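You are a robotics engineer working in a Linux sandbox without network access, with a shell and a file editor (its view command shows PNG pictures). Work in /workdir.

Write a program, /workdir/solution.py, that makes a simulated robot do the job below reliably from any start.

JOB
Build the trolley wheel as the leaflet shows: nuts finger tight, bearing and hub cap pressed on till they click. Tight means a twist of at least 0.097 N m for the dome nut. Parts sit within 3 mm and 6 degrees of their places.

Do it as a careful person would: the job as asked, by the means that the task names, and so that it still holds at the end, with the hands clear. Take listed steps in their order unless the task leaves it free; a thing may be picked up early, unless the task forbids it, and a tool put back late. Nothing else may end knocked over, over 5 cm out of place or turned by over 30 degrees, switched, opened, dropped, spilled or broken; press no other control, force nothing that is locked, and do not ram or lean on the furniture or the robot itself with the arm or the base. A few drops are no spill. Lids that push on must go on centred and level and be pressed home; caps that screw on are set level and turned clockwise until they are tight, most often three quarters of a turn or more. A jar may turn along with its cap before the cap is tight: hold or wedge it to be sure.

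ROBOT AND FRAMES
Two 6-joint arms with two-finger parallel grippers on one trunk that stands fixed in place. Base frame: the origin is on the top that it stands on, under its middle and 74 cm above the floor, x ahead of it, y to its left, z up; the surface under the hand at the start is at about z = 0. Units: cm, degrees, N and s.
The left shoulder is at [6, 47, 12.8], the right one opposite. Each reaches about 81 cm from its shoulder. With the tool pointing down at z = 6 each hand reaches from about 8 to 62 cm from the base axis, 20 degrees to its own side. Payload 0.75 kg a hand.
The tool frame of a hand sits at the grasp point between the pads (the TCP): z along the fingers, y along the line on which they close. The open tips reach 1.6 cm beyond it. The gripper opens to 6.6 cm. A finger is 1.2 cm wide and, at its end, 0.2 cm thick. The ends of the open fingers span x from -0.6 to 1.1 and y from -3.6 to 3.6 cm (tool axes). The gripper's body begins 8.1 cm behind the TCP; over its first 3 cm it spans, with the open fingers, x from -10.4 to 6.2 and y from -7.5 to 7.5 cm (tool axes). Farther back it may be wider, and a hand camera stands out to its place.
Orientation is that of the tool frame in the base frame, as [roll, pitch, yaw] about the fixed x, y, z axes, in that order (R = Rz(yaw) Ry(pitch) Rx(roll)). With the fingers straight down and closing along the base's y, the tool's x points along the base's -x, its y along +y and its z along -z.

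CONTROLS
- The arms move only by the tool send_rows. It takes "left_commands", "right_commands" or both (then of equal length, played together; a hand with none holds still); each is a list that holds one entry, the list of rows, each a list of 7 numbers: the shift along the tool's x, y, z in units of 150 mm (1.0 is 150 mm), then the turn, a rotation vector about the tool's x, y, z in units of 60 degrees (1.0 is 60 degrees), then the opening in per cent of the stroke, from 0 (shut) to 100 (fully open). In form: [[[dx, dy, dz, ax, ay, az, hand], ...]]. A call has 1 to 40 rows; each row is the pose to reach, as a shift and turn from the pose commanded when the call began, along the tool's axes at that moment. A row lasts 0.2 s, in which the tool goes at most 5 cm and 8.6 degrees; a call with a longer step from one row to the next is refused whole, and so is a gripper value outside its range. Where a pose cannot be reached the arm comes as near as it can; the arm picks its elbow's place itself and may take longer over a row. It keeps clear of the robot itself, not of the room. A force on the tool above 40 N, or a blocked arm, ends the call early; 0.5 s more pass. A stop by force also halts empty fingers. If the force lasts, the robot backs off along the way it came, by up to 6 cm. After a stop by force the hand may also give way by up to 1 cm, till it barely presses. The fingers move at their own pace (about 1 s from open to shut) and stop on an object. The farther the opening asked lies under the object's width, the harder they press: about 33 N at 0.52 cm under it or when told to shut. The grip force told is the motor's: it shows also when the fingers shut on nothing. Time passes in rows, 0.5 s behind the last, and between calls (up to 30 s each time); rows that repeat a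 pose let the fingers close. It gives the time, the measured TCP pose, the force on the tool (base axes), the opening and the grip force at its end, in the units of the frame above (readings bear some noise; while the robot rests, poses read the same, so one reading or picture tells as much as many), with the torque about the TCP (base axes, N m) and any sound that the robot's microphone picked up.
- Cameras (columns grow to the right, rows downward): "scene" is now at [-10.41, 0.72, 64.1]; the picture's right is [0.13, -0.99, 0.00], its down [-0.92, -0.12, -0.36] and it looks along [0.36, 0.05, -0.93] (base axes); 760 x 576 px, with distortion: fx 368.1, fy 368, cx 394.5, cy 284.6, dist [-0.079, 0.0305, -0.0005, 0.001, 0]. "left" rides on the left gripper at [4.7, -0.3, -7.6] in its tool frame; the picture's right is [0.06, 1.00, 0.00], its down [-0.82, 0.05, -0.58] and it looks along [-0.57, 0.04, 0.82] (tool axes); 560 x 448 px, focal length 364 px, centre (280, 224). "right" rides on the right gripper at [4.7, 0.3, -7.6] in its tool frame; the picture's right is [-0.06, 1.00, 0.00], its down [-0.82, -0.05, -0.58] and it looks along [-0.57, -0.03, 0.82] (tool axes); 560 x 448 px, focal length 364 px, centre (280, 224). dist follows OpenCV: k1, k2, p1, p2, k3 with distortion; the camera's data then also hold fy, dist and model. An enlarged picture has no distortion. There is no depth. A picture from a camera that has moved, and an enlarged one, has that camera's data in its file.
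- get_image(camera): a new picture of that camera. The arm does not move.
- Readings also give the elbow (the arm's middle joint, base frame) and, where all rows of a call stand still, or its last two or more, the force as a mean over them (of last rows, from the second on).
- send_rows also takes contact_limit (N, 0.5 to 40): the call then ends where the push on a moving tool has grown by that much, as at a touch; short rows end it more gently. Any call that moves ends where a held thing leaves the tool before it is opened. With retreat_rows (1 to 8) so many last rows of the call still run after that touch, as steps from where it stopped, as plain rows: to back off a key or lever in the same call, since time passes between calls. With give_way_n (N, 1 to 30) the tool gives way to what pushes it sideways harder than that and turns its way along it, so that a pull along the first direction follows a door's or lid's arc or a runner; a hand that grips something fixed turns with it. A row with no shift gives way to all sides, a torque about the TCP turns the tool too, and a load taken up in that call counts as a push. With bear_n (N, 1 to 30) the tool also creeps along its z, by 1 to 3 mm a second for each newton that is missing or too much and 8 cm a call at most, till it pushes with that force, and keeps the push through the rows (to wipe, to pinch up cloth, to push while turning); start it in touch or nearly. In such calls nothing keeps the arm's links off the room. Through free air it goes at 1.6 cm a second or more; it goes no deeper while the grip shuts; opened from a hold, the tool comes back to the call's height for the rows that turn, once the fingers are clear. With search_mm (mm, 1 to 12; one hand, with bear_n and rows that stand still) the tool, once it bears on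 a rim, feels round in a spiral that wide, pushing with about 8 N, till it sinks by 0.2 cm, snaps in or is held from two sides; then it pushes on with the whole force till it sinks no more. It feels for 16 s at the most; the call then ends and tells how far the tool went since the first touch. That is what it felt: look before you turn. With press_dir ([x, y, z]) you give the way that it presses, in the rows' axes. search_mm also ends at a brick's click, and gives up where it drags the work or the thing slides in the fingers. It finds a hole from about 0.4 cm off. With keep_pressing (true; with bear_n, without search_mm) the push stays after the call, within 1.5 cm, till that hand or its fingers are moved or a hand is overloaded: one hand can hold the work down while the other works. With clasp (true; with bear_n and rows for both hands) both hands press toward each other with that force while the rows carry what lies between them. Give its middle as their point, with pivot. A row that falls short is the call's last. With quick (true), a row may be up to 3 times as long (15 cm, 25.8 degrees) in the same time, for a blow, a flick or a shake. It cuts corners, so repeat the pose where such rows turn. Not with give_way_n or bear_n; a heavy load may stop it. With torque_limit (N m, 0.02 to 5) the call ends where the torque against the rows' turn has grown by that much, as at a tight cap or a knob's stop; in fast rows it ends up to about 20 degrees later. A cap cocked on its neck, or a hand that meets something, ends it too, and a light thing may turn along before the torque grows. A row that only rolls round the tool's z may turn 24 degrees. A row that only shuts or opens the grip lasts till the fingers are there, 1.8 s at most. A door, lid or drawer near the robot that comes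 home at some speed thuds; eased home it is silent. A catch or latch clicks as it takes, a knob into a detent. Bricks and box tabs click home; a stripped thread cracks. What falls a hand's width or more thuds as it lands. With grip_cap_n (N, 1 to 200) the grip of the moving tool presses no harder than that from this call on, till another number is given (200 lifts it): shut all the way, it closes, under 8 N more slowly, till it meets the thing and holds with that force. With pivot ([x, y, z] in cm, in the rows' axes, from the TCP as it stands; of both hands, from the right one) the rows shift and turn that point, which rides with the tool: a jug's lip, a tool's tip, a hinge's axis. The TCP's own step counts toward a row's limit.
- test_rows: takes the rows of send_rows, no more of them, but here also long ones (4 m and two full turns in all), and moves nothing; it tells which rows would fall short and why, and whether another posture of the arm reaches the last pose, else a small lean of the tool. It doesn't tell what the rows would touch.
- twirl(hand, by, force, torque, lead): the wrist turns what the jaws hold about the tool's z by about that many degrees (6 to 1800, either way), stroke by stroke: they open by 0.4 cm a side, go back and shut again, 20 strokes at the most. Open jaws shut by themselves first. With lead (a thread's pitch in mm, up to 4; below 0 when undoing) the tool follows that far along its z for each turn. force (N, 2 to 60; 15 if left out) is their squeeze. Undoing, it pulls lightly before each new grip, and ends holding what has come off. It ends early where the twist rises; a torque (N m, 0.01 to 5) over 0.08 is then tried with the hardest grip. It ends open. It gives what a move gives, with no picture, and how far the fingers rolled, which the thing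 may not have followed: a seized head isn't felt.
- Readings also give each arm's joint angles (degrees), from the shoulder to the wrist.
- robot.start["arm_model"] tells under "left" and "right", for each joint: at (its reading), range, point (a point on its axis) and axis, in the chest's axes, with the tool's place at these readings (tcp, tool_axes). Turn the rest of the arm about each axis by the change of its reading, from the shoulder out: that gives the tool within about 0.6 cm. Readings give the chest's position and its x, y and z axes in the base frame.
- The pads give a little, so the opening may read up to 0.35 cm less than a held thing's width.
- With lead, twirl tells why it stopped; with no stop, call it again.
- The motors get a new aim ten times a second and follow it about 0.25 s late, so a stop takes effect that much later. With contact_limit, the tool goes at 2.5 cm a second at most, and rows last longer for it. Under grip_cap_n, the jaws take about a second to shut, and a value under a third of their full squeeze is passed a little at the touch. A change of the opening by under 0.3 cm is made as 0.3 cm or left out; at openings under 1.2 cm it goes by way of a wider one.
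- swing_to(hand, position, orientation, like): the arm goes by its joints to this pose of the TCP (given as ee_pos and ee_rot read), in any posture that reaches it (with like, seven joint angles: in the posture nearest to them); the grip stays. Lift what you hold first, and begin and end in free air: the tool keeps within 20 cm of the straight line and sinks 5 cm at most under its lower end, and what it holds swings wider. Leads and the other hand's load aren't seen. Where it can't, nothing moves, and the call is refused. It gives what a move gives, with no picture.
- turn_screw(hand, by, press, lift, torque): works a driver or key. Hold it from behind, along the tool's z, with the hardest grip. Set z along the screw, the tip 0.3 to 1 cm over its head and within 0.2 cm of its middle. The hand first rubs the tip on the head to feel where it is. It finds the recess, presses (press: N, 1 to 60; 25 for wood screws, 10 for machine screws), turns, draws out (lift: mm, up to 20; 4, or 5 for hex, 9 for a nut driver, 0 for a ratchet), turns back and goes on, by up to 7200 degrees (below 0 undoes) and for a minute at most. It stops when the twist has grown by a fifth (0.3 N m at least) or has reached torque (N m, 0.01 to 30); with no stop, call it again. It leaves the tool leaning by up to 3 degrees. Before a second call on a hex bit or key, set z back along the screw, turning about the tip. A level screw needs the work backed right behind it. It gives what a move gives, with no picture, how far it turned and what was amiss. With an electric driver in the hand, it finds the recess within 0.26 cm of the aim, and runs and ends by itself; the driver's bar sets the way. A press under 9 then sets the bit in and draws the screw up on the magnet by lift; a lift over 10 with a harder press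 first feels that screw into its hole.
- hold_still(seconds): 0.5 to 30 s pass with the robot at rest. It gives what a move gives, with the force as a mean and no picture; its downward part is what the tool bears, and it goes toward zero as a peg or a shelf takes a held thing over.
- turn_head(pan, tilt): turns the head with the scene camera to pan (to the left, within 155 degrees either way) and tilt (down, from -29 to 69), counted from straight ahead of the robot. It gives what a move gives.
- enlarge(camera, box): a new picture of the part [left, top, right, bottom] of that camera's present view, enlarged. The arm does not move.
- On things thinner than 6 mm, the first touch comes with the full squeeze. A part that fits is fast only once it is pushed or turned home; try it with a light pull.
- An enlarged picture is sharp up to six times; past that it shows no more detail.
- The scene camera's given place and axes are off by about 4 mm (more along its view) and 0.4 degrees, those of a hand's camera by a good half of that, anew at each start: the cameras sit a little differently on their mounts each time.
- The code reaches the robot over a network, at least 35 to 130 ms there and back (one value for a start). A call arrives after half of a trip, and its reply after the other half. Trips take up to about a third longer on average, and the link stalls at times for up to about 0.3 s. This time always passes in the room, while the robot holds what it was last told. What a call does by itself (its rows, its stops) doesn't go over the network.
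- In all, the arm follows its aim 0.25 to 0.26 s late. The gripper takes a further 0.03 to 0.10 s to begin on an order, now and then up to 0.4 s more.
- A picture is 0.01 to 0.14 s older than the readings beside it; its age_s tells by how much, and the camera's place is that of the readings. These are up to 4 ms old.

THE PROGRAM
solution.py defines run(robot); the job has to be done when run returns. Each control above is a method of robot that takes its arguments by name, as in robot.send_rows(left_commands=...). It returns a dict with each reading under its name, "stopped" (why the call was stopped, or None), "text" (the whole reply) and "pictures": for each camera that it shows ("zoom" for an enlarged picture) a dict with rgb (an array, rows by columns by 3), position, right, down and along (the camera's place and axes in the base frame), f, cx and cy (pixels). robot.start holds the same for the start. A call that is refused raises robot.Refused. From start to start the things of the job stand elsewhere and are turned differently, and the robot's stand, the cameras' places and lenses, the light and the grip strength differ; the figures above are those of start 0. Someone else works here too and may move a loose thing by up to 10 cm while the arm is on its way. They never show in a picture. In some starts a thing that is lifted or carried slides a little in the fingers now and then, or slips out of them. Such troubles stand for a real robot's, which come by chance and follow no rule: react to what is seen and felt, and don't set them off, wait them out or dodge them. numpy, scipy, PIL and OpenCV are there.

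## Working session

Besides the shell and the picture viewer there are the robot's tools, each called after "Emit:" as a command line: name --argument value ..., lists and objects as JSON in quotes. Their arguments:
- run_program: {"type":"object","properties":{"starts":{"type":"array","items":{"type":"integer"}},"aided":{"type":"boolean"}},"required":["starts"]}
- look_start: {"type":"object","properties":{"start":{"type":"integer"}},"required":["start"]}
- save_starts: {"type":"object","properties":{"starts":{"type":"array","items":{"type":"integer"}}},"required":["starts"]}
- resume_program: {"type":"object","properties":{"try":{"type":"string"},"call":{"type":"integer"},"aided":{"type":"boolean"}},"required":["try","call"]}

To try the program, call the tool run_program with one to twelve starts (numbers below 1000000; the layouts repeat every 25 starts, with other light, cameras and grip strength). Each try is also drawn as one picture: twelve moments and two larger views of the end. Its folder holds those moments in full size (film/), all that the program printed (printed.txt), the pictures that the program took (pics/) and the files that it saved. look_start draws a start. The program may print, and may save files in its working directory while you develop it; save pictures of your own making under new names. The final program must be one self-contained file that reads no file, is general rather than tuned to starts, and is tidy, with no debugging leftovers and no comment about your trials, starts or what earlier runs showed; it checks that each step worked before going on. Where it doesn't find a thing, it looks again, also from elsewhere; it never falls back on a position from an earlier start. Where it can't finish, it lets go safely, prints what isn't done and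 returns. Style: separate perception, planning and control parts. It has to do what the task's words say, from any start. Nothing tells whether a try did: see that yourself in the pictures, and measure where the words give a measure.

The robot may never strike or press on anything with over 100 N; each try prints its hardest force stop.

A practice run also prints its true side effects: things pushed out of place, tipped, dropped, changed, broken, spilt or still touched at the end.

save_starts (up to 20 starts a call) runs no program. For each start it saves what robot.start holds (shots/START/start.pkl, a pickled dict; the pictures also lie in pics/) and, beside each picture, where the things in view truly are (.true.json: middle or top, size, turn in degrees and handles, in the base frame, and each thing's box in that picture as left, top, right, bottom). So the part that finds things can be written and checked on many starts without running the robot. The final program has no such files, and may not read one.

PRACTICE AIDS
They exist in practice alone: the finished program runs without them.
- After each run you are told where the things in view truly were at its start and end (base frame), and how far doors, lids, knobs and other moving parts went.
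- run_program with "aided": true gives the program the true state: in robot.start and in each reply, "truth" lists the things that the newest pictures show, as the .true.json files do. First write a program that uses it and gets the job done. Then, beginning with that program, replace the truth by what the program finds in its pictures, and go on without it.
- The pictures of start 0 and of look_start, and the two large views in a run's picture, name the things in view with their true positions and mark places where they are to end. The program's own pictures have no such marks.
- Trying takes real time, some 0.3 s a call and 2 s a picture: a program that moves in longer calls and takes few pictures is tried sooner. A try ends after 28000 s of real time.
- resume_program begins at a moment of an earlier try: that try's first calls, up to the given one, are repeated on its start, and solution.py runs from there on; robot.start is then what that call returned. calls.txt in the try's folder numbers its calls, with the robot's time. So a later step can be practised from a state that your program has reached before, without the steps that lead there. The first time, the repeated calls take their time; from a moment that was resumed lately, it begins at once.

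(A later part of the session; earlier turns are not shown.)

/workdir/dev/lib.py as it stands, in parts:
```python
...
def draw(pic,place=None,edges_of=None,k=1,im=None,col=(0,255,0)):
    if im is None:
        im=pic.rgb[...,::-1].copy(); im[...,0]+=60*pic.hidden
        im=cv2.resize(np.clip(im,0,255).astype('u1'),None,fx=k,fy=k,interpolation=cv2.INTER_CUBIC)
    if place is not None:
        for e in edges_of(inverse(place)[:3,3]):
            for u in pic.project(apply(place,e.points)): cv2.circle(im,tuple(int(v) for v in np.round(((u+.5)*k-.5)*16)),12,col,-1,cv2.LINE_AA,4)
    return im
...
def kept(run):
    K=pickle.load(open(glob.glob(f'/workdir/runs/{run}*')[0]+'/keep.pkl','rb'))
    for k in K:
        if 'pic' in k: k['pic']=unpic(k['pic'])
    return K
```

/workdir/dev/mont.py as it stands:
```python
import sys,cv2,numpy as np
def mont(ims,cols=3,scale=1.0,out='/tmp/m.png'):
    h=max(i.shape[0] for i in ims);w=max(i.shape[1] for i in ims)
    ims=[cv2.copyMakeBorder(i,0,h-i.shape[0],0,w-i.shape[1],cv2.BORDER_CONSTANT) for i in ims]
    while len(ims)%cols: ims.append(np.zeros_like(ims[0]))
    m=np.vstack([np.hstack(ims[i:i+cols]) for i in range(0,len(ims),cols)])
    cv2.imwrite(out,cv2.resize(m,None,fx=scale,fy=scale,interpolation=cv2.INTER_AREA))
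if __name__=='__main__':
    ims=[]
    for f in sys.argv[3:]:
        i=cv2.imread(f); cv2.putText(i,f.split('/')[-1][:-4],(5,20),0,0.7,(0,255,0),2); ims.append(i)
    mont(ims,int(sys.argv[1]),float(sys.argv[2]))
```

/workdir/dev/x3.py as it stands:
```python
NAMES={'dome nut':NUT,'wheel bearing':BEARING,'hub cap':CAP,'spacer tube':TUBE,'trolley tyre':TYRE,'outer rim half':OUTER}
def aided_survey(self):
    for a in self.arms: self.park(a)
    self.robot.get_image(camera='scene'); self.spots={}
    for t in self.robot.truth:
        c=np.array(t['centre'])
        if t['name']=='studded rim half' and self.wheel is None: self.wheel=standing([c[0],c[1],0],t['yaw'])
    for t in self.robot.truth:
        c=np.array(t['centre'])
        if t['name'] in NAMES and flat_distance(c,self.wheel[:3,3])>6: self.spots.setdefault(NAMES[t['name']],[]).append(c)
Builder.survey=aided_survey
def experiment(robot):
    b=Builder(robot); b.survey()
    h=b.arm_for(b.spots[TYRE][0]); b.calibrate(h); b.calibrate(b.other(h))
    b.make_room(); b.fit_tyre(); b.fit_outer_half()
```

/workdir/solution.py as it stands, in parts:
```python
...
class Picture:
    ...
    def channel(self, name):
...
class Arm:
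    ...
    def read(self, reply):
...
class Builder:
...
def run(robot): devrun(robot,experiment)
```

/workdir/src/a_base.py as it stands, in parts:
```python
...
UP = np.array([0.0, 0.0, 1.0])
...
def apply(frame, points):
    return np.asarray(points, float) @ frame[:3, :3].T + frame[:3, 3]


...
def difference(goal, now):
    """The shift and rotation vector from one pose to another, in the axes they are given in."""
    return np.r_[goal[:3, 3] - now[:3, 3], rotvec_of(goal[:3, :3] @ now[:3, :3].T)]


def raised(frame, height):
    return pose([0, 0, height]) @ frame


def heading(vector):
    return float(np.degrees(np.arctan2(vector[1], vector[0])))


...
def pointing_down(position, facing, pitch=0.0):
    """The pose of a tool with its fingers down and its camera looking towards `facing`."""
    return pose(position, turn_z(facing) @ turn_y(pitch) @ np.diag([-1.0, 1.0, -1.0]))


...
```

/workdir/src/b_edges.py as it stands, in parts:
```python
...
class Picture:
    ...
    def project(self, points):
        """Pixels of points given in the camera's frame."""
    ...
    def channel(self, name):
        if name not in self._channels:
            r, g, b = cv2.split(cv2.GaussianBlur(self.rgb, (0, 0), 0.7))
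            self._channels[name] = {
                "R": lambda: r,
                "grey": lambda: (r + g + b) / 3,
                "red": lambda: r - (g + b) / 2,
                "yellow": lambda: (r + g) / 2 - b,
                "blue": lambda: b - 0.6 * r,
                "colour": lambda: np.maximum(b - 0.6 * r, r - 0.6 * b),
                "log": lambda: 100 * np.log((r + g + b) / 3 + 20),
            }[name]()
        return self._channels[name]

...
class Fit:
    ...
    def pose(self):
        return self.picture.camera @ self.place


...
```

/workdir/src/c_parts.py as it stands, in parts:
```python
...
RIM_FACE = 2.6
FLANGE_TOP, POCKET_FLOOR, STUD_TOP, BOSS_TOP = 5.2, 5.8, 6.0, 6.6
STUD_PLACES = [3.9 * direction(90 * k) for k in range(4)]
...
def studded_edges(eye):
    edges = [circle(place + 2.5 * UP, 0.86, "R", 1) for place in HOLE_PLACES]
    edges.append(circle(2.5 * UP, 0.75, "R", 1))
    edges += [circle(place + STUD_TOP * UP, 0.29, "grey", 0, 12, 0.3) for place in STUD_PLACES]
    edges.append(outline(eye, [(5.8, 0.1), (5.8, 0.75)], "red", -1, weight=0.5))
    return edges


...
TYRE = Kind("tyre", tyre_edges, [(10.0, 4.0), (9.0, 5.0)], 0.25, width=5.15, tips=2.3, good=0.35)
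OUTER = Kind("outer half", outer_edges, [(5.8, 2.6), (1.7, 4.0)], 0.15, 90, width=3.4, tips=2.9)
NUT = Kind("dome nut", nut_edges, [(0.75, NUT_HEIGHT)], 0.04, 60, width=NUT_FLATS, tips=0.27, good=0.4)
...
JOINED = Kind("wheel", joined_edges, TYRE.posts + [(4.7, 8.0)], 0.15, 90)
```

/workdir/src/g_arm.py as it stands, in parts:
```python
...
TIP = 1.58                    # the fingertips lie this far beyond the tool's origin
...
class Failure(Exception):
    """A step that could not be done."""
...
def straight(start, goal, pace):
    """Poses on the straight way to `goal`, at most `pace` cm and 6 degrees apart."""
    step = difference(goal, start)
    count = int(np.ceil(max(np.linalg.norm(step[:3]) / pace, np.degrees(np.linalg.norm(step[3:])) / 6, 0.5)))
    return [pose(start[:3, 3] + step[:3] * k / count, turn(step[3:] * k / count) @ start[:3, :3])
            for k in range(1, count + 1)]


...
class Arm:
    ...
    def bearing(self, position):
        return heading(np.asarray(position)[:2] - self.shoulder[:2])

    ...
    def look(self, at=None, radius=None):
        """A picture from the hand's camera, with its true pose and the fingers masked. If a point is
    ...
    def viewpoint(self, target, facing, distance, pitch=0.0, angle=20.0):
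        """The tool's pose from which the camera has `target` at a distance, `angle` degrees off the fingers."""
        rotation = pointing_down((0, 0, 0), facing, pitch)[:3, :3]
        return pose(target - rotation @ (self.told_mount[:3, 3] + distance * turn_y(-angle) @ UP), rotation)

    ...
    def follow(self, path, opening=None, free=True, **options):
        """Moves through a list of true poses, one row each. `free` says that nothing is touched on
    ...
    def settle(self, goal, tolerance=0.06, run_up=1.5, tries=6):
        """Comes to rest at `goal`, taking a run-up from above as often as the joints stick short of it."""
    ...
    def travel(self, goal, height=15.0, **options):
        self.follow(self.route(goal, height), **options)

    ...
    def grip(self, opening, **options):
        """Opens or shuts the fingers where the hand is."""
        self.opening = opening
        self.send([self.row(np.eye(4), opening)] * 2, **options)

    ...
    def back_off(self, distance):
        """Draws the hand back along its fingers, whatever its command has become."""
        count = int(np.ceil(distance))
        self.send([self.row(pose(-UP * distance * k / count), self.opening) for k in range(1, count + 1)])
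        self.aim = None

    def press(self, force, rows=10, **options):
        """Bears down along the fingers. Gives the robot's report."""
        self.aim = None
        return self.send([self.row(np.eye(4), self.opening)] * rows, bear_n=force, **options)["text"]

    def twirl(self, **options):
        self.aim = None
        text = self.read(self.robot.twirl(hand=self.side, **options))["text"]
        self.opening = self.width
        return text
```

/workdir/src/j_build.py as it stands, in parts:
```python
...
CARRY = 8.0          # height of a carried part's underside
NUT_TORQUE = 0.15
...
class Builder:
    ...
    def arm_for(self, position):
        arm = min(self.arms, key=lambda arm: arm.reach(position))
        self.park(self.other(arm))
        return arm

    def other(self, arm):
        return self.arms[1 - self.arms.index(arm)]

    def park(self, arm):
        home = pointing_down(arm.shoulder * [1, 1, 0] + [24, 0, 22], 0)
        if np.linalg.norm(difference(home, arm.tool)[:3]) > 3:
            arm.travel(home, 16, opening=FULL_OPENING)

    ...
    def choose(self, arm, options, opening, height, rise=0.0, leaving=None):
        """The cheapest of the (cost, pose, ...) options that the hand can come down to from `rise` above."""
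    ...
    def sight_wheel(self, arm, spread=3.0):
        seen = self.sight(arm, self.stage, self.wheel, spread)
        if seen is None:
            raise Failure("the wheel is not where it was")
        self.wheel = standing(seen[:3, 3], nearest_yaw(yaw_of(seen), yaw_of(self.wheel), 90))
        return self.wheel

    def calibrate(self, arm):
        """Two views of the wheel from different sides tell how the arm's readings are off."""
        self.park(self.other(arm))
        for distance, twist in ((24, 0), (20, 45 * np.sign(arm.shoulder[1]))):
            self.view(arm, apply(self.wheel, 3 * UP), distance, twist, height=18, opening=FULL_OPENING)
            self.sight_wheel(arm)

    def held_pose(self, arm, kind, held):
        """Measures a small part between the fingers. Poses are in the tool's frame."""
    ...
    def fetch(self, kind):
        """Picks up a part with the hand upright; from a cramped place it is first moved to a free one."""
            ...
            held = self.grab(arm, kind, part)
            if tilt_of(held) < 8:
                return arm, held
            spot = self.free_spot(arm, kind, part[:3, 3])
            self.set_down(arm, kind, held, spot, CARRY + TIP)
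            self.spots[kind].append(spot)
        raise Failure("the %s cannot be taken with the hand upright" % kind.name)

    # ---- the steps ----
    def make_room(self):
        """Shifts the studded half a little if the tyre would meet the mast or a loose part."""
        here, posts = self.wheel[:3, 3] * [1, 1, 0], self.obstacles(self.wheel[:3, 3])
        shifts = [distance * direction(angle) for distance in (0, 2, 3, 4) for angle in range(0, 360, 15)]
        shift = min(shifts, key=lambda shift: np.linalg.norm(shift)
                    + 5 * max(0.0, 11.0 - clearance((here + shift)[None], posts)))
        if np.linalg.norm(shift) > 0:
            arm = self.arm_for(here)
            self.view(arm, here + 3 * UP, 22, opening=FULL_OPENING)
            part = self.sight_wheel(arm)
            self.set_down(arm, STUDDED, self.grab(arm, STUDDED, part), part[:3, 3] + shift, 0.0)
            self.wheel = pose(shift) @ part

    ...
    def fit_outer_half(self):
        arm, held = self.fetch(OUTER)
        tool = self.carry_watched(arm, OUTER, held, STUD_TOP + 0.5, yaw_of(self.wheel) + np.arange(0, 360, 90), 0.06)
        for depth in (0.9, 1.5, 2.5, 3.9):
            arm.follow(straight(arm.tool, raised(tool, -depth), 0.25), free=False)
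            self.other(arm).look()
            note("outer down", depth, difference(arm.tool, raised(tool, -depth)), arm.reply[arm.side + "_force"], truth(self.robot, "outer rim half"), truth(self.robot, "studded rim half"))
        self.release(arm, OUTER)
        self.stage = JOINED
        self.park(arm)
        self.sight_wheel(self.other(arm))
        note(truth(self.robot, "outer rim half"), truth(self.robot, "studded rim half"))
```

```bash
cd /workdir && cat > dev/n.sh <<'E'
#!/bin/bash
# usage: n.sh run [from-call] : compact notes
grep -v -E "^\[[0-9]+\] (moved|learn)" runs/$1*/notes.txt | sed -E "s/'size': \[[^]]*\], //g; s/, 'foot_top_z': \[[^]]*\]//g; s/'name': //g; s/'centre': //g; s/['{}]//g; s/ +/ /g" | awk -v a=${2:-0} -v b=${3:-99999} -F'[][]' '{if($2+0>0)n=$2+0} n>=a&&n<=b' | cut -c1-${W:-260}
E
chmod +x dev/n.sh; dev/n.sh 011_start0; dev/n.sh 011_start9 20 | head -12
```

```text
[6] chose 0.0 [13.83 -1.01 18.04] -0.42 0.0
[9] fingers left 1.0 [-0.02 0.14 -0.2 -0. -0. 0. ]
[10] locate studded half 0.99 0.92 279 [14.81 -3.76 -0.18] -72.92 1.79
[11] chose 0.51 [12.43 -2.86 14.3 ] 46.33 0.0
[13] locate studded half 0.93 0.96 279 [13.75 -4.4 0.03] -72.95 0.39
[16] chose 0.0 [13.33 -7.99 17.99] 0.4 0.0
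[19] fingers right 0.91 [ 0.16 -0.2 -0.14 -0. 0. 0. ]
[20] locate studded half 0.92 0.88 267 [15.1 -3.36 -0.07] -69.07 4.02
[21] chose 0.52 [11.12 -5.9 14.3 ] -46.83 0.0
[23] locate studded half 0.94 0.87 261 [12.66 -4.39 0.15] -69.54 0.57
[24] chose 0.0 [12.34 -6.94 16.1 ] 0.39 0.0
[26] locate studded half 0.94 0.89 270 [12.52 -4.14 0.06] -69.09 0.13
[27] chose 0.17 [12.7 -3.9 3.52] -15.46 0.0
[29] locate studded half 0.82 0.88 230 [12.58 -4.17 0.03] -69.33 0.5
[34] grabbed studded half [0.3 0.04 3.63] 5.17
[42] chose 0.01 [14.26 30.14 20.36] -1.09 0.0
[45] locate tyre 0.63 0.53 112 [15.84 25.84 -0.26] 0.01 1.45
[46] chose 0.02 [21.38 30.71 3.83] 1.58 0.0
[48] locate tyre 0.23 0.66 50 [16.04 25.7 -0.07] -0.03 0.13
[53] grabbed tyre [ 0.32 -7.35 3.87] 5.1
[55] chose 0.01 [ 11.34 -26.43 24.45] 0.74 20.0
[58] locate studded half 0.81 0.72 218 [16.11 -6.34 -0.17] -68.88 0.76
[59] chose 0.58 [19.1 0.59 11.91] 52.23 0.39
[61] locate tyre 0.73 0.65 149 [14.74 -5.24 7.55] 22.83 1.84
[61] watched [ 1.36 -1.01 -1.56] [-1.83 0.17 -0.01] [trolley tyre, [16.2, -5.7, 10.0], yaw: -52.0, tilt: 1]
[68] locate tyre 0.81 0.67 165 [16.23 -6.24 6.09] 22.83 0.39
[68] watched [-0.13 -0. -0.11] [0.01 0.39 0. ] [trolley tyre, [17.6, -6.6, 8.5], yaw: -52.0, tilt: 1]
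[69] tyre down [-0.06 -0.07 0.16 0. 0. 0. ] [trolley tyre, [17.4, -6.7, 3.0], yaw: -52.0, tilt: 1]
[74] locate tyre 0.72 0.53 132 [16.03 -6.65 0.1 ] -69.49 0.84
[74] [trolley tyre, [17.4, -7.1, 2.6], yaw: -54.0, tilt: 0] [studded rim half, [17.4, -7.2, 3.0], yaw: -72.0, tilt: 0]
[75] chose 0.01 [ 24.5 -25.74 15.85] 0.56 0.0
[77] locate outer half 0.85 1.0 302 [ 25.15 -22.68 0.19] -19.33 0.47
[78] chose 0.0 [ 25.31 -22.51 4.59] 0.0 0.0
[80] locate outer half 0.83 1.0 256 [ 25.15 -22.74 0.09] -19.4 0.3
[85] grabbed outer half [ 0.33 -0.02 4.51] 3.37
[87] chose 0.01 [12.6 14.14 24.49] -0.61 20.0
[90] locate wheel 0.84 0.87 207 [17.04 -7.34 0.11] -73.47 0.47
[91] chose 0.17 [16.1 -5.92 13. ] -344.64 0.13
[93] locate outer half 0.82 0.82 248 [17.18 -6.6 8.43] 17.88 0.46
[93] watched [-0.11 -0.69 -1.91] [ 0.34 0.31 -0.94] [outer rim half, [17.5, -6.5, 10.4], yaw: 19.0, tilt: 0]
[98] locate outer half 0.82 0.81 246 [17.11 -7.29 6.46] 16.85 0.16
[98] watched [-0.04 0. 0.06] [0.04 0.16 0.1 ] [outer rim half, [17.4, -7.2, 8.4], yaw: 18.0, tilt: 0]
[100] outer down 0.9 [ 0.03 -0.02 0.03 -0. -0. 0.01] [-0.7, 2.9, 4.1] [outer rim half, [17.4, -7.2, 7.6], yaw: 18.0, tilt: 0] [studded rim half, [17.4, -7.2, 3.0], yaw: -72.0, tilt: 0]
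[102] outer down 1.5 [ 0. -0.04 0.03 -0. 0. 0. ] [0.4, 1.2, 2.8] [outer rim half, [17.4, -7.3, 7.0], yaw: 18.0, tilt: 1] [studded rim half, [17.4, -7.2, 3.0], yaw: -72.0, tilt: 0]
[104] outer down 2.5 [-0.03 -0.07 0. -0. 0. -0. ] [0.4, 1.7, 2.9] [outer rim half, [17.4, -7.3, 6.0], yaw: 18.0, tilt: 1] [studded rim half, [17.4, -7.2, 3.0], yaw: -72.0, tilt: 0]
[106] outer down 3.9 [-0.03 0.14 1.05 0.01 -0. 0. ] [0.5, 0.5, 22.6] [outer rim half, [17.4, -7.1, 5.6], yaw: 18.0, tilt: 4] [studded rim half, [17.4, -7.2, 3.0], yaw: -72.0, tilt: 0]
[111] locate wheel 0.85 0.96 214 [17.02 -7.5 1.11] -73.04 4.44
[111] [outer rim half, [17.4, -7.1, 5.6], yaw: 18.0, tilt: 5] [studded rim half, [17.4, -7.2, 3.0], yaw: -72.0, tilt: 0]
[111] real 148.23 cpu 10.5
[20] fingers right 0.99 [ 0.1 -0.11 0.08 0. -0. 0. ]
[21] locate studded half 0.89 0.95 290 [17.94 -3.49 0.11] -31.25 2.25
[22] chose 0.52 [16.91 -6.01 14.23] -46.76 0.0
[24] locate studded half 0.77 0.83 245 [18.52 -4.72 0.08] -31.02 0.87
[27] chose 0.01 [13.54 30.77 20.39] -1.1 0.0
[30] locate tyre 0.68 0.62 133 [13.8 26.55 -0.18] -0.01 2.12
[31] chose 0.0 [19.65 31.07 3.85] 0.29 0.0
[33] locate tyre 0.07 0.08 7 [14.83 26.56 0.55] -0.06 1.11
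[33] Traceback (most recent call last):
 File "solution.py", line 1284, in devrun
 try: f(Spy(robot))
 ~^^^^^^^^^^^^
```

```bash
cd /workdir && ls runs/011_start0/pics | tail -12 | tr '\n' ' '; cat > /tmp/a.py <<'E'
import sys,json; sys.path.insert(0,'dev')
from lib import *
K=kept('011_start0')
ims=[draw(k['pic'],k['place'],globals()[k['kind']]) for k in K if k['call'] in (29,74,90,98,111)]
k=K[-1]; T=k['pic'].camera@k['place']; print('lean to',heading(T[:3,2]))
ims.append(draw(k['pic']))
mont(ims,3,1)
E
python3 /tmp/a.py
```

```text
119_zoom.json 119_zoom.png 121_left.json 121_left.png 124_left.json 124_left.png 126_left.json 126_left.png 128_left.json 128_left.png 134_zoom.json 134_zoom.png lean to 84.76226318168723
```

View /tmp/m.png

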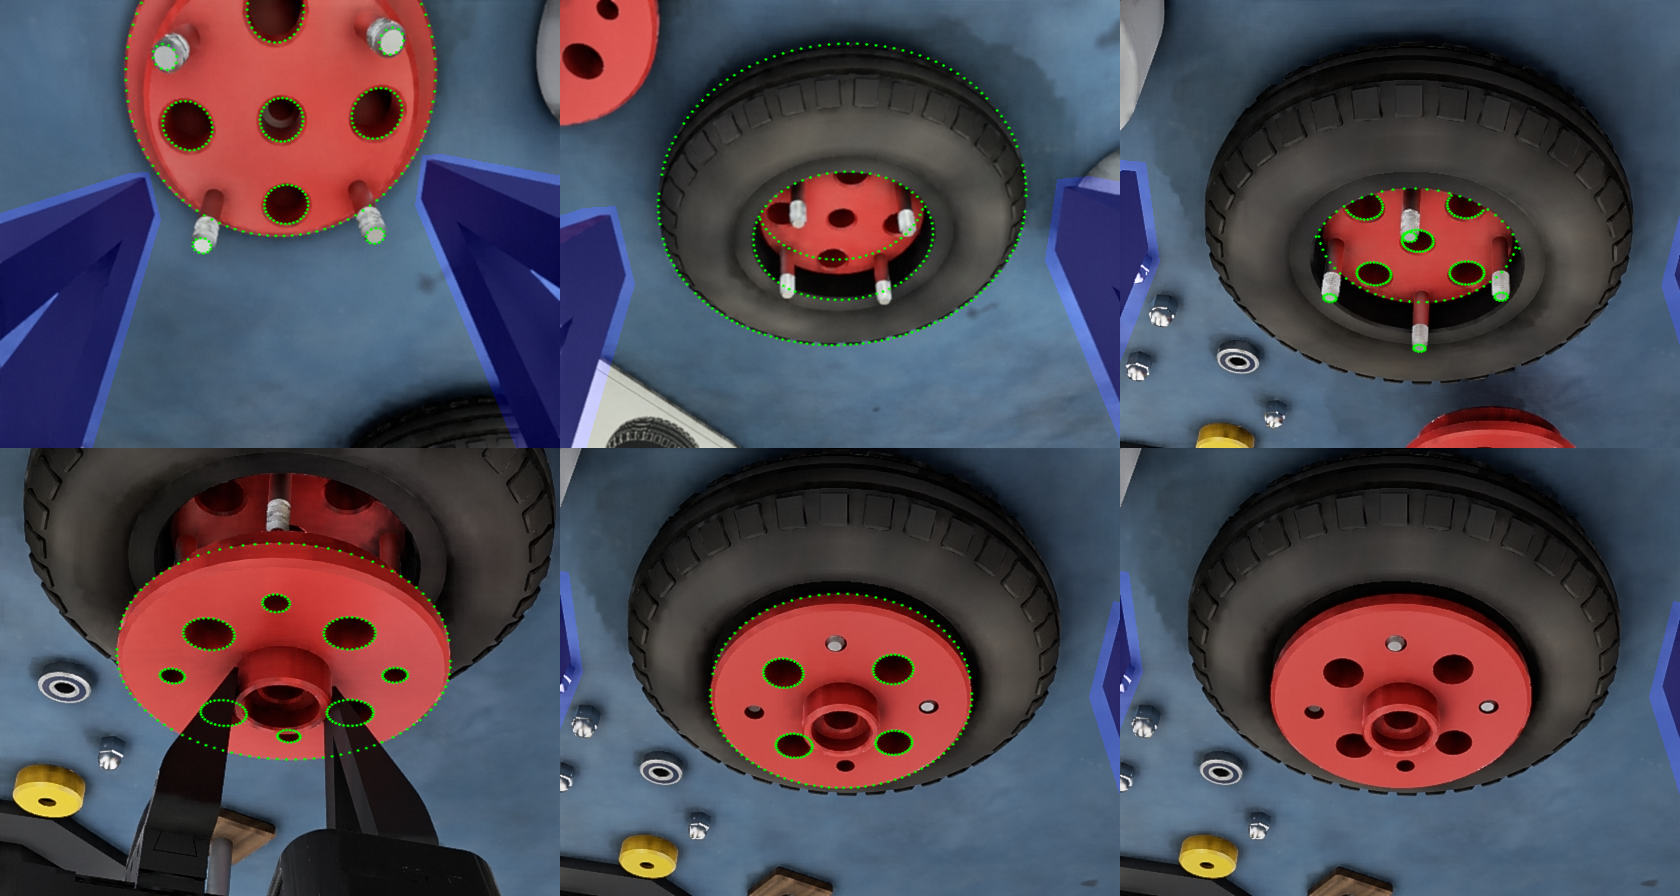

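```bash
cd /workdir && head -5 runs/011_start0/calls.txt | cut -c1-150; tail -16 runs/011_start0/calls.txt | cut -c1-150
```

```text
1 0.8 s swing_to
2 2.8 s send_rows
3 3.6 s swing_to
4 5.4 s send_rows
5 5.5 s get_image
96 147.2 s send_rows
97 149.0 s send_rows
98 149.1 s enlarge
99 151.1 s send_rows
100 151.2 s get_image
101 152.6 s send_rows
102 152.7 s get_image
103 154.5 s send_rows
104 154.6 s get_image
105 156.6 s send_rows
106 156.6 s get_image
107 157.8 s send_rows
108 159.8 s send_rows
109 164.5 s send_rows
110 167.3 s send_rows
111 167.3 s enlarge
```

```bash
cd /workdir && cat > dev/z_dev.py <<'E'
import pickle,time,traceback,base64,zlib,copy
np.set_printoptions(precision=2,suppress=True,linewidth=200)
_LOG=[None,None,0]
def note(*a):
    if _LOG[0]: print(f'[{_LOG[2]}]',*[round(float(x),2) if isinstance(x,(float,np.floating)) else x for x in a],file=_LOG[0],flush=True)
_KEEP=[]; _CK={}; _B=[None]
def keep(**k):
    if 'picture' in k:
        p=k.pop('picture'); k['pic']=dict(rgb=p.rgb.astype('u1'),focal=p.focal,centre=p.centre,camera=p.camera.copy(),dist=p.dist,hidden=np.packbits(p.hidden>0))
    k['call']=_LOG[2]; _KEEP.append(k)
def _kinds(): return {k:v for k,v in globals().items() if isinstance(v,Kind)}
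def _enc(x,b):
    if isinstance(x,Kind): return ('K',[k for k,v in _kinds().items() if v is x][0])
    if isinstance(x,Arm): return ('A',x.side)
    if isinstance(x,dict): return {_enc(k,b):_enc(v,b) for k,v in x.items()}
    if isinstance(x,list): return [_enc(v,b) for v in x]
    return copy.deepcopy(x)
def _dec(x,b):
    if isinstance(x,tuple) and len(x)==2 and isinstance(x[0],str) and x[0]=='K': return _kinds()[x[1]]
    if isinstance(x,tuple) and len(x)==2 and isinstance(x[0],str) and x[0]=='A': return b.arms[x[1]=='right']
    if isinstance(x,dict): return {_dec(k,b):_dec(v,b) for k,v in x.items()}
    if isinstance(x,list): return [_dec(v,b) for v in x]
    return x
def _snap():
    b=_B[0]
    if b is None or not hasattr(b,'last_seen'): return
    _CK[_LOG[2]]=dict(b=_enc({k:v for k,v in vars(b).items() if k not in('robot','arms')},b),
        arms=[(_enc({k:v for k,v in vars(a).items() if k not in('robot','chain','lens','calibration','reply')},b),_enc({k:v for k,v in vars(a.calibration).items() if k!='chain'},b)) for a in b.arms])
_init=Builder.__init__
def _init2(s,r): _B[0]=s; _init(s,r)
Builder.__init__=_init2
def resumed(robot):
    st,ck,call=pickle.loads(zlib.decompress(base64.b64decode(CHECKPOINT))); now=robot.start
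    for p in st['pictures'].values(): p['rgb']=np.zeros(p['rgb'],'u1')
    robot.start=st; b=Builder(robot); vars(b).update(_dec(ck['b'],b)); _LOG[2]=call
    for a,(x,c) in zip(b.arms,ck['arms']): vars(a).update(_dec(x,b)); vars(a.calibration).update(c)
    return b
class Spy:
    def __init__(s,r): s._r=r; s.start=r.start; s.Refused=r.Refused; s.truth=r.start.get('truth')
    def __getattr__(s,n):
        f=getattr(s._r,n)
        def g(**k):
            _snap()
            try: r=f(**k)
            except s.Refused as e: note('REFUSED',n,e); raise
            _LOG[2]+=1
            if r.get('truth'): s.truth=r['truth']
            extra=[l for l in r['text'].split('\n') if not l.startswith(('clock','left_','right_','chest','head pan','left joints','right joints','taken','every row','stops so far')) and 'times; it has' not in l]
            if extra and n!='test_rows': note('TEXT',n,{a:b for a,b in k.items() if 'commands' not in a and a not in('position','like','orientation')},extra)
            return r
        return g
def truth(robot,name): return [t for t in (robot.truth or []) if t['name']==name]
def devrun(robot,f):
    _LOG[0]=open('notes.txt','w'); t=time.time(); spy=Spy(robot)
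    try: f(spy)
    except Exception: note(traceback.format_exc()); print(traceback.format_exc()[-200:])
    note('real',time.time()-t,'cpu',time.process_time()); _snap()
    st=dict(spy.start); st.pop('truth',0); st['pictures']={k:dict(p,rgb=p['rgb'].shape) for k,p in st['pictures'].items()}
    pickle.dump(_KEEP,open('keep.pkl','wb')); pickle.dump((st,_CK),open('ck.pkl','wb'))
E
cat > dev/build.py <<'E'
import glob,sys,re,pickle,zlib,base64
src=''.join(open(f).read() for f in sorted(glob.glob('/workdir/src/[a-y]_*.py')))
mode=sys.argv[1]
if mode=='final':
    src=''.join(l for l in src.splitlines(True) if not re.match(r'\s*(note|keep)\(',l)).rstrip()+'\n'
else:
    src+=open('/workdir/dev/z_dev.py').read()
    if len(sys.argv)>2:
        st,ck=pickle.load(open(glob.glob(f'/workdir/runs/{sys.argv[2]}*')[0]+'/ck.pkl','rb')); n=int(sys.argv[3])
        src+='CHECKPOINT=%r\n'%base64.b64encode(zlib.compress(pickle.dumps((st,ck[n],n))))
    if mode!='dev': src+=open('/workdir/dev/xa.py').read()+open(mode).read()
    else: src+='experiment=run\n'
    src+='\ndef run(robot): devrun(robot,experiment)\n'
compile(src,'solution.py','exec'); open('/workdir/solution.py','w').write(src)
E
head -11 dev/x3.py > dev/xa.py; tail -4 dev/x3.py > /tmp/x3 && mv /tmp/x3 dev/x3.py; tail -2 dev/xa.py; cat dev/x3.py
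cat > /tmp/a.py <<'E'
import sys,json; sys.path.insert(0,'dev')
from lib import *
K=kept('011_start0')
ims=[]
for k in K:
    if k['tag']=='tyre' and k['call'] in (45,68,74):
        p=k['pic']; r,g,b=cv2.split(cv2.GaussianBlur(p.rgb,(0,0),1)); 
        ims+=[draw(p,k['place'],tyre_edges),cv2.cvtColor(np.clip(100+2.5*100*np.log((b+8)/(r+8)),0,255).astype('u1'),8),cv2.cvtColor(np.clip((p.channel('log')-300)*1.3,0,255).astype('u1'),8)]
mont(ims,3,.9)
E
python3 /tmp/a.py
```

```text
        if t['name'] in NAMES and flat_distance(c,self.wheel[:3,3])>6: self.spots.setdefault(NAMES[t['name']],[]).append(c)
Builder.survey=aided_survey
def experiment(robot):
    b=Builder(robot); b.survey()
    h=b.arm_for(b.spots[TYRE][0]); b.calibrate(h); b.calibrate(b.other(h))
    b.make_room(); b.fit_tyre(); b.fit_outer_half()
```

View /tmp/m.png

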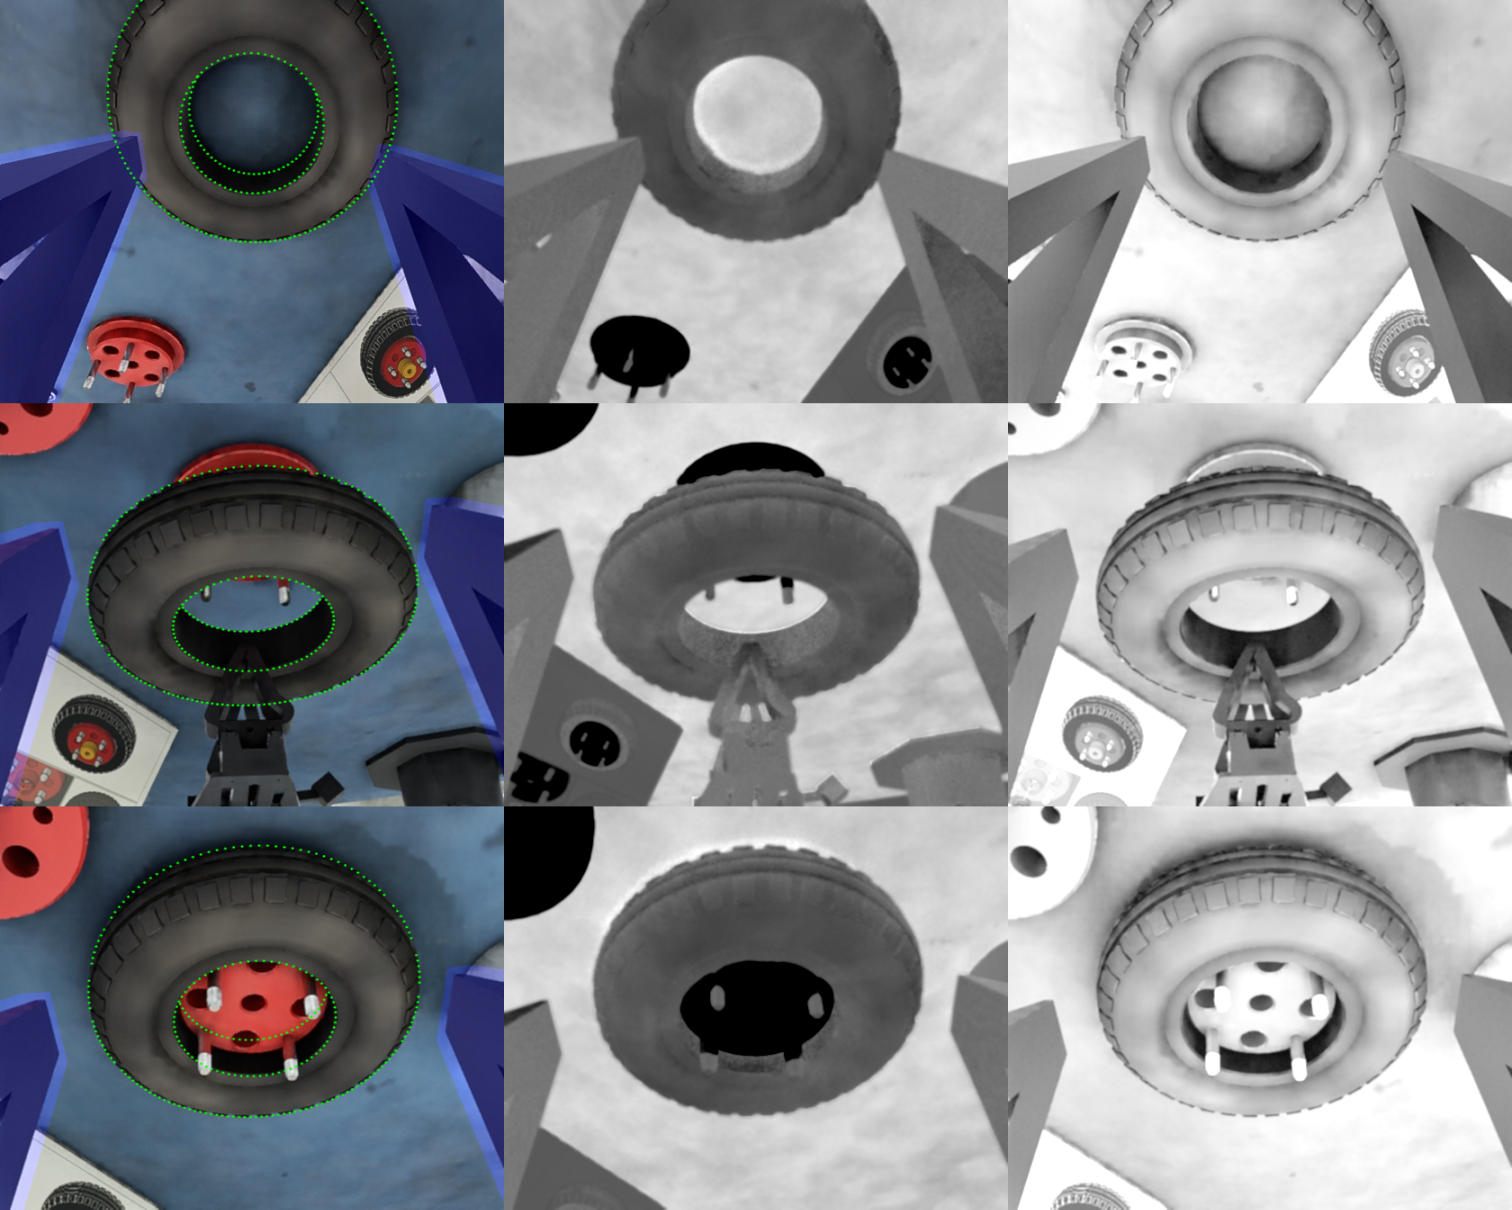

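```bash
cd /workdir && python3 - <<'E'
p='/workdir/src/b_edges.py'; s=open(p).read()
s=s.replace('"blue": lambda: b - 0.6 * r,','"blue": lambda: 60 * np.log((b + 8) / (r + 8)),')
open(p,'w').write(s)
E
grep -E "^\[(58|90|111)\] learn" runs/011_start0/notes.txt; cat > /tmp/a.py <<'E'
import sys,json; sys.path.insert(0,'dev')
from lib import *
K=kept('011_start0')
ims=[]
for k in K:
    if k['call'] in (58,26):
        p=k['pic']; u=p.project(apply(k['place'],[[0,0,2.5]]))[0]
        ims+=[cv2.getRectSubPix(draw(p,k['place'],studded_edges,2),(800,760),tuple(u*2))]
mont(ims,2,1)
E
python3 /tmp/a.py
```

```text
[58] learn [ 0.    0.   -0.17] [-0.74  0.2   0.  ] 4.6
[90] learn [0.   0.   0.11] [-0.47  0.    0.  ] 1.8
[111] learn [0.   0.   1.11] [0.41 4.42 0.  ] 241.0
```

View /tmp/m.png

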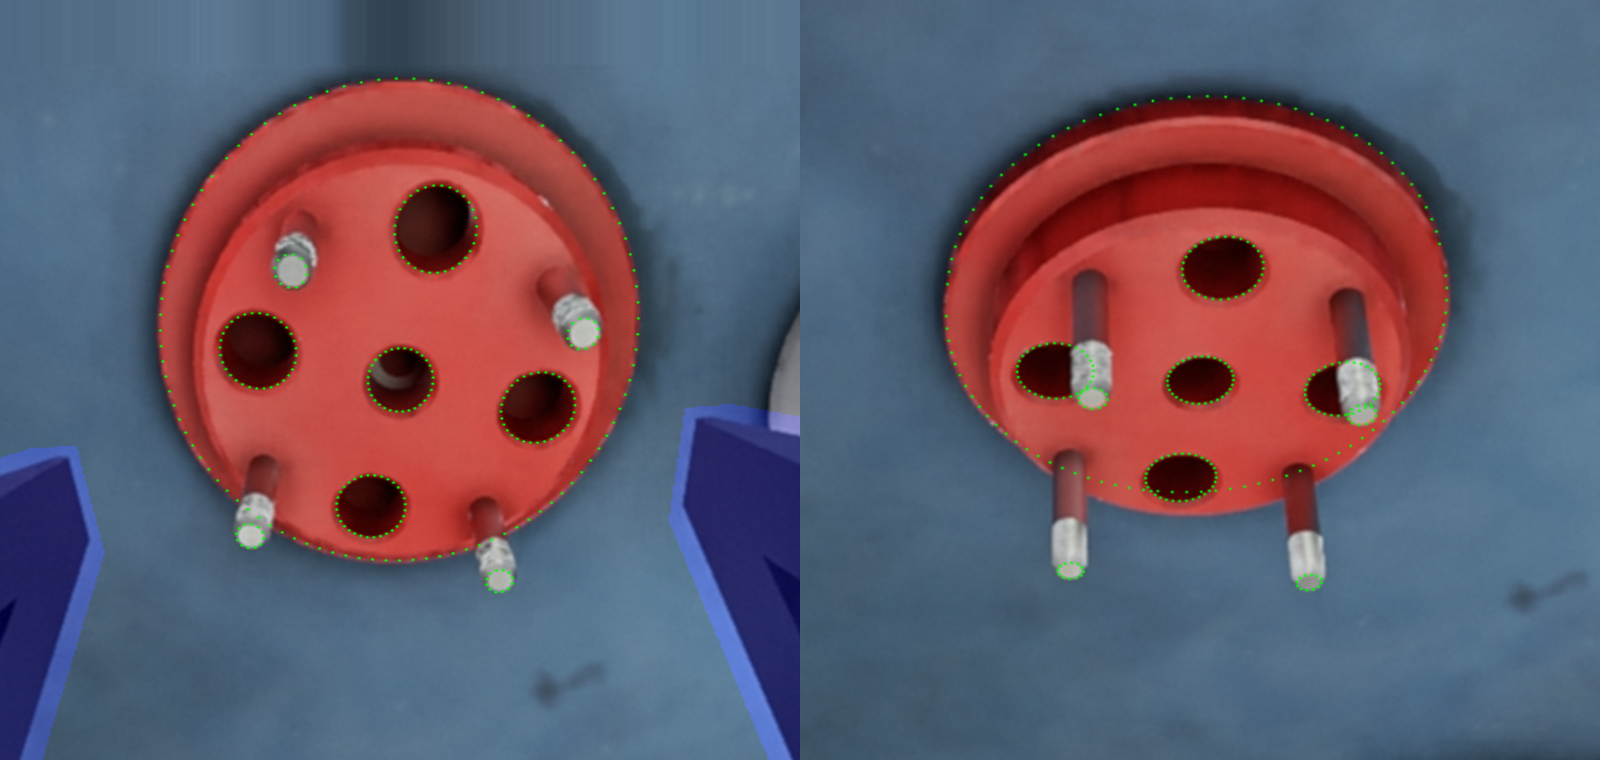

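```bash
cd /workdir && python3 - <<'E'
p='/workdir/src/c_parts.py'; s=open(p).read()
s=s.replace('[(5.8, 0.1), (5.8, 0.75)]','[(5.8, 0.1), (5.8, 0.75), (4.75, 2.35), (4.5, 2.6)]')
open(p,'w').write(s)
p='/workdir/src/j_build.py'; s=open(p).read()
s=s.replace('(0, 2, 3, 4)','(0, 1.5, 2.5, 3.5)')
s=s[:s.index('        for depth in (0.9')]+'''        seat = raised(tool, RIM_FACE - STUD_TOP - 0.5)
        for height in (2.6, 1.0, 0.0):
            arm.follow(straight(arm.tool, raised(seat, height), 0.25), free=False)
            note("outer down", height, difference(arm.tool, raised(seat, height)), arm.reply[arm.side + "_force"])
            if arm.tool[2, 3] - seat[2, 3] > height + 0.25:
                arm.press(6, search_mm=3)
                note("searched", difference(arm.tool, seat))
                break
        arm.grip(OUTER.width + 1.0)
        arm.back_off(4)
        self.stage = JOINED
        self.park(arm)
        self.sight_wheel(self.other(arm))
        note(truth(self.robot, "outer rim half"), truth(self.robot, "studded rim half"), truth(self.robot, "trolley tyre"))

    def carry_over(self, arm, kind, held, spot, facings):
        """Brings a small part to a `spot` in the wheel's frame, by the hand's own camera. Gives the tool's pose."""
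        def tool_for(facing):
            tool = pointing_down((0, 0, 0), facing)
            return pose(apply(self.wheel, spot) - apply(tool, held[:3, 3])) @ tool

        height = CARRY + kind.tips + TIP
        _, facing = self.choose(arm, [(0, tool_for(facing), facing) for facing in facings], 2.0, height, 0, self.wheel[:3, 3])
        view = arm.viewpoint(apply(self.wheel, FLANGE_TOP * UP), facing, 19, angle=18)
        arm.travel(raised(view, max(0.0, height - view[2, 3])), height)
        held = self.held_pose(arm, kind, held)
        self.sight_wheel(arm)
        arm.travel(raised(tool_for(facing), 1.5), 0)
        arm.settle(tool_for(facing), 0.05, 1.2)
        return tool_for(facing)

    def fit_nut(self, stud):
        arm, held = self.fetch(NUT)
        facings = arm.bearing(self.wheel[:3, 3]) + np.arange(-90, 91, 15)
        tool = self.carry_over(arm, NUT, held, STUD_PLACES[stud] + (STUD_TOP + 0.2) * UP, facings)
        arm.follow(straight(arm.tool, raised(tool, -0.6), 0.15), free=False)
        note("nut down", difference(arm.tool, tool), arm.reply[arm.side + "_force"])
        keep(picture=arm.look(apply(arm.tool, UP), 2.5), tag="nut on")
        note(truth(self.robot, "dome nut"), truth(self.robot, "studded rim half"))
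        for _ in range(2):
            arm.twirl(by=900, force=15, torque=NUT_TORQUE, lead=1.25)
            note("twirled", difference(arm.tool, tool), arm.width)
            keep(picture=arm.look(apply(arm.tool, UP), 2.5), tag="nut on")
            note(truth(self.robot, "dome nut"), truth(self.robot, "studded rim half"))
        arm.back_off(4)
'''
s=s.replace('''    # ---- the steps ----
''','''    def attempt(self, step, *arguments):
        for _ in range(3):
            try:
                return step(*arguments)
            except Failure as failure:
                note("FAILURE", failure)
        raise Failure("gave up")

    # ---- the steps ----
''')
open(p,'w').write(s)
E
cat > dev/x3.py <<'E'
def experiment(robot):
    b=Builder(robot); b.survey()
    h=b.arm_for(b.spots[TYRE][0]); b.calibrate(h); b.calibrate(b.other(h))
    b.make_room(); b.attempt(b.fit_tyre); b.attempt(b.fit_outer_half); b.attempt(b.fit_nut,0)
E
python3 dev/build.py dev/x3.py
```

```text
(no output)
```

Emit:
run_program --starts '[0,2,9]' --aided true

```text
start 0: the program ran to its end; ended at 268 s after 149 calls; force stops 0; side effects: none; picture: runs/012_start0/film.png
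truly, at the start (base frame, cm): studded rim half middle [14.0, -4.4, 3.0], turned -72.0 degrees; trolley tyre middle [15.8, 26.0, 2.5], turned -75.0 degrees; outer rim half middle [26.3, -23.2, 2.0], turned -21.0 degrees; spacer tube middle [20.7, -36.3, 3.4], turned -108.0 degrees; dome nut middle [5.2, -18.9, 0.9], turned -51.0 degrees; dome nut middle [3.8, -15.4, 0.9], turned -106.0 degrees; dome nut middle [3.8, -25.2, 0.9], turned -83.0 degrees; dome nut middle [12.8, -28.2, 0.9], turned -91.0 degrees; wheel bearing middle [9.8, -22.6, 0.4], turned -104.0 degrees; hub cap middle [9.8, -33.7, 0.7], turned -110.0 degrees; peg block middle [20.7, -36.3, 1.2], turned -108.0 degrees
truly, at the end (base frame, cm): studded rim half middle [16.5, -5.5, 3.0], turned -72.0 degrees; trolley tyre middle [16.5, -5.5, 2.6], turned -51.0 degrees; outer rim half middle [16.5, -5.5, 4.6], turned 18.0 degrees; spacer tube middle [20.7, -36.3, 3.4], turned -108.0 degrees; dome nut middle [5.2, -18.9, 0.9], turned -51.0 degrees; dome nut middle [3.8, -15.4, 0.9], turned -106.0 degrees; dome nut middle [3.8, -25.2, 0.9], turned -83.0 degrees; dome nut middle [17.7, -9.2, 6.7], turned 77.0 degrees; wheel bearing middle [9.8, -22.6, 0.4], turned -104.0 degrees; hub cap middle [9.8, -33.7, 0.7], turned -110.0 degrees; peg block middle [20.7, -36.3, 1.2], turned -108.0 degrees; leaflet middle [49.1, 4.0, 13.3], turned -79.0 degrees

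start 2: the program ran to its end; ended at 206 s after 140 calls; force stops 0; side effects: none; picture: runs/012_start2/film.png
truly, at the start (base frame, cm): studded rim half middle [19.0, -0.1, 3.0], turned -24.0 degrees; trolley tyre middle [22.9, 27.3, 2.5], turned -119.0 degrees; outer rim half middle [25.8, -22.7, 2.0], turned -44.0 degrees; spacer tube middle [34.9, -36.5, 3.4], turned -58.0 degrees; dome nut middle [6.6, -20.7, 0.9], turned -61.0 degrees; dome nut middle [0.1, -19.3, 0.9], turned -58.0 degrees; dome nut middle [7.4, -15.0, 0.9], turned -110.0 degrees; dome nut middle [2.5, -32.2, 0.9], turned -90.0 degrees; wheel bearing middle [2.4, -9.7, 0.4], turned -87.0 degrees; hub cap middle [13.1, -28.6, 0.7], turned -87.0 degrees; peg block middle [34.9, -36.5, 1.2], turned -58.0 degrees
truly, at the end (base frame, cm): studded rim half middle [19.1, -0.2, 3.0], turned -24.0 degrees; trolley tyre middle [19.1, -0.2, 2.6], turned -179.0 degrees; outer rim half middle [19.1, -0.1, 4.6], turned -24.0 degrees; spacer tube middle [34.9, -36.5, 3.4], turned -58.0 degrees; dome nut middle [6.6, -20.7, 0.9], turned -61.0 degrees; dome nut middle [0.1, -19.3, 0.9], turned -58.0 degrees; dome nut middle [7.4, -15.0, 0.9], turned -110.0 degrees; dome nut middle [2.5, -32.2, 0.9], turned -90.0 degrees; wheel bearing middle [2.4, -9.7, 0.4], turned -87.0 degrees; hub cap middle [13.1, -28.6, 0.7], turned -87.0 degrees; peg block middle [34.9, -36.5, 1.2], turned -58.0 degrees
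t,0)
                                                                       ~~~~~~~~~^^^^^^^^^^^^^
  File "solution.py", line 1192, in attempt
    raise Failure("gave up")
<run_path>.Failure: gave up

start 9: the program ran to its end; ended at 244 s after 165 calls; force stops 0; side effects: trolley nut0 is still touched; picture: runs/012_start9/film.png
truly, at the start (base frame, cm): studded rim half middle [18.7, -4.0, 3.0], turned -30.0 degrees; trolley tyre middle [15.0, 26.6, 2.5], turned -64.0 degrees; outer rim half middle [28.3, -22.3, 2.0], turned -32.0 degrees; spacer tube middle [30.5, -34.7, 3.4], turned -90.0 degrees; dome nut middle [9.9, -22.5, 0.9], turned -93.0 degrees; dome nut middle [7.0, -25.7, 0.9], turned -90.0 degrees; dome nut middle [2.2, -26.8, 0.9], turned -70.0 degrees; dome nut middle [3.3, -16.8, 0.9], turned -57.0 degrees; wheel bearing middle [7.9, -15.5, 0.4], turned -75.0 degrees; hub cap middle [12.0, -30.9, 0.7], turned -108.0 degrees; leaflet middle [47.8, 13.9, 13.3], turned -94.0 degrees; peg block middle [30.5, -34.7, 1.2], turned -90.0 degrees
truly, at the end (base frame, cm): studded rim half middle [18.6, -3.9, 3.0], turned -30.0 degrees; trolley tyre middle [18.6, -3.8, 2.6], turned -104.0 degrees; outer rim half middle [18.7, -3.9, 4.6], turned -30.0 degrees; spacer tube middle [30.5, -34.7, 3.4], turned -90.0 degrees; dome nut middle [16.8, -5.7, 14.7], turned -105.0 degrees; dome nut middle [16.8, -5.7, 6.1], turned -104.0 degrees; dome nut middle [6.3, -12.9, 0.7], turned 147.0 degrees; dome nut middle [3.3, -16.8, 0.9], turned -57.0 degrees; wheel bearing middle [7.9, -15.5, 0.4], turned -75.0 degrees; hub cap middle [12.0, -30.9, 0.7], turned -108.0 degrees; peg block middle [30.5, -34.7, 1.2], turned -90.0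 degrees; leaflet middle [47.8, 13.9, 13.3], turned -94.0 degrees
t,0)
                                                                       ~~~~~~~~~^^^^^^^^^^^^^
  File "solution.py", line 1192, in attempt
    raise Failure("gave up")
<run_path>.Failure: gave up
```

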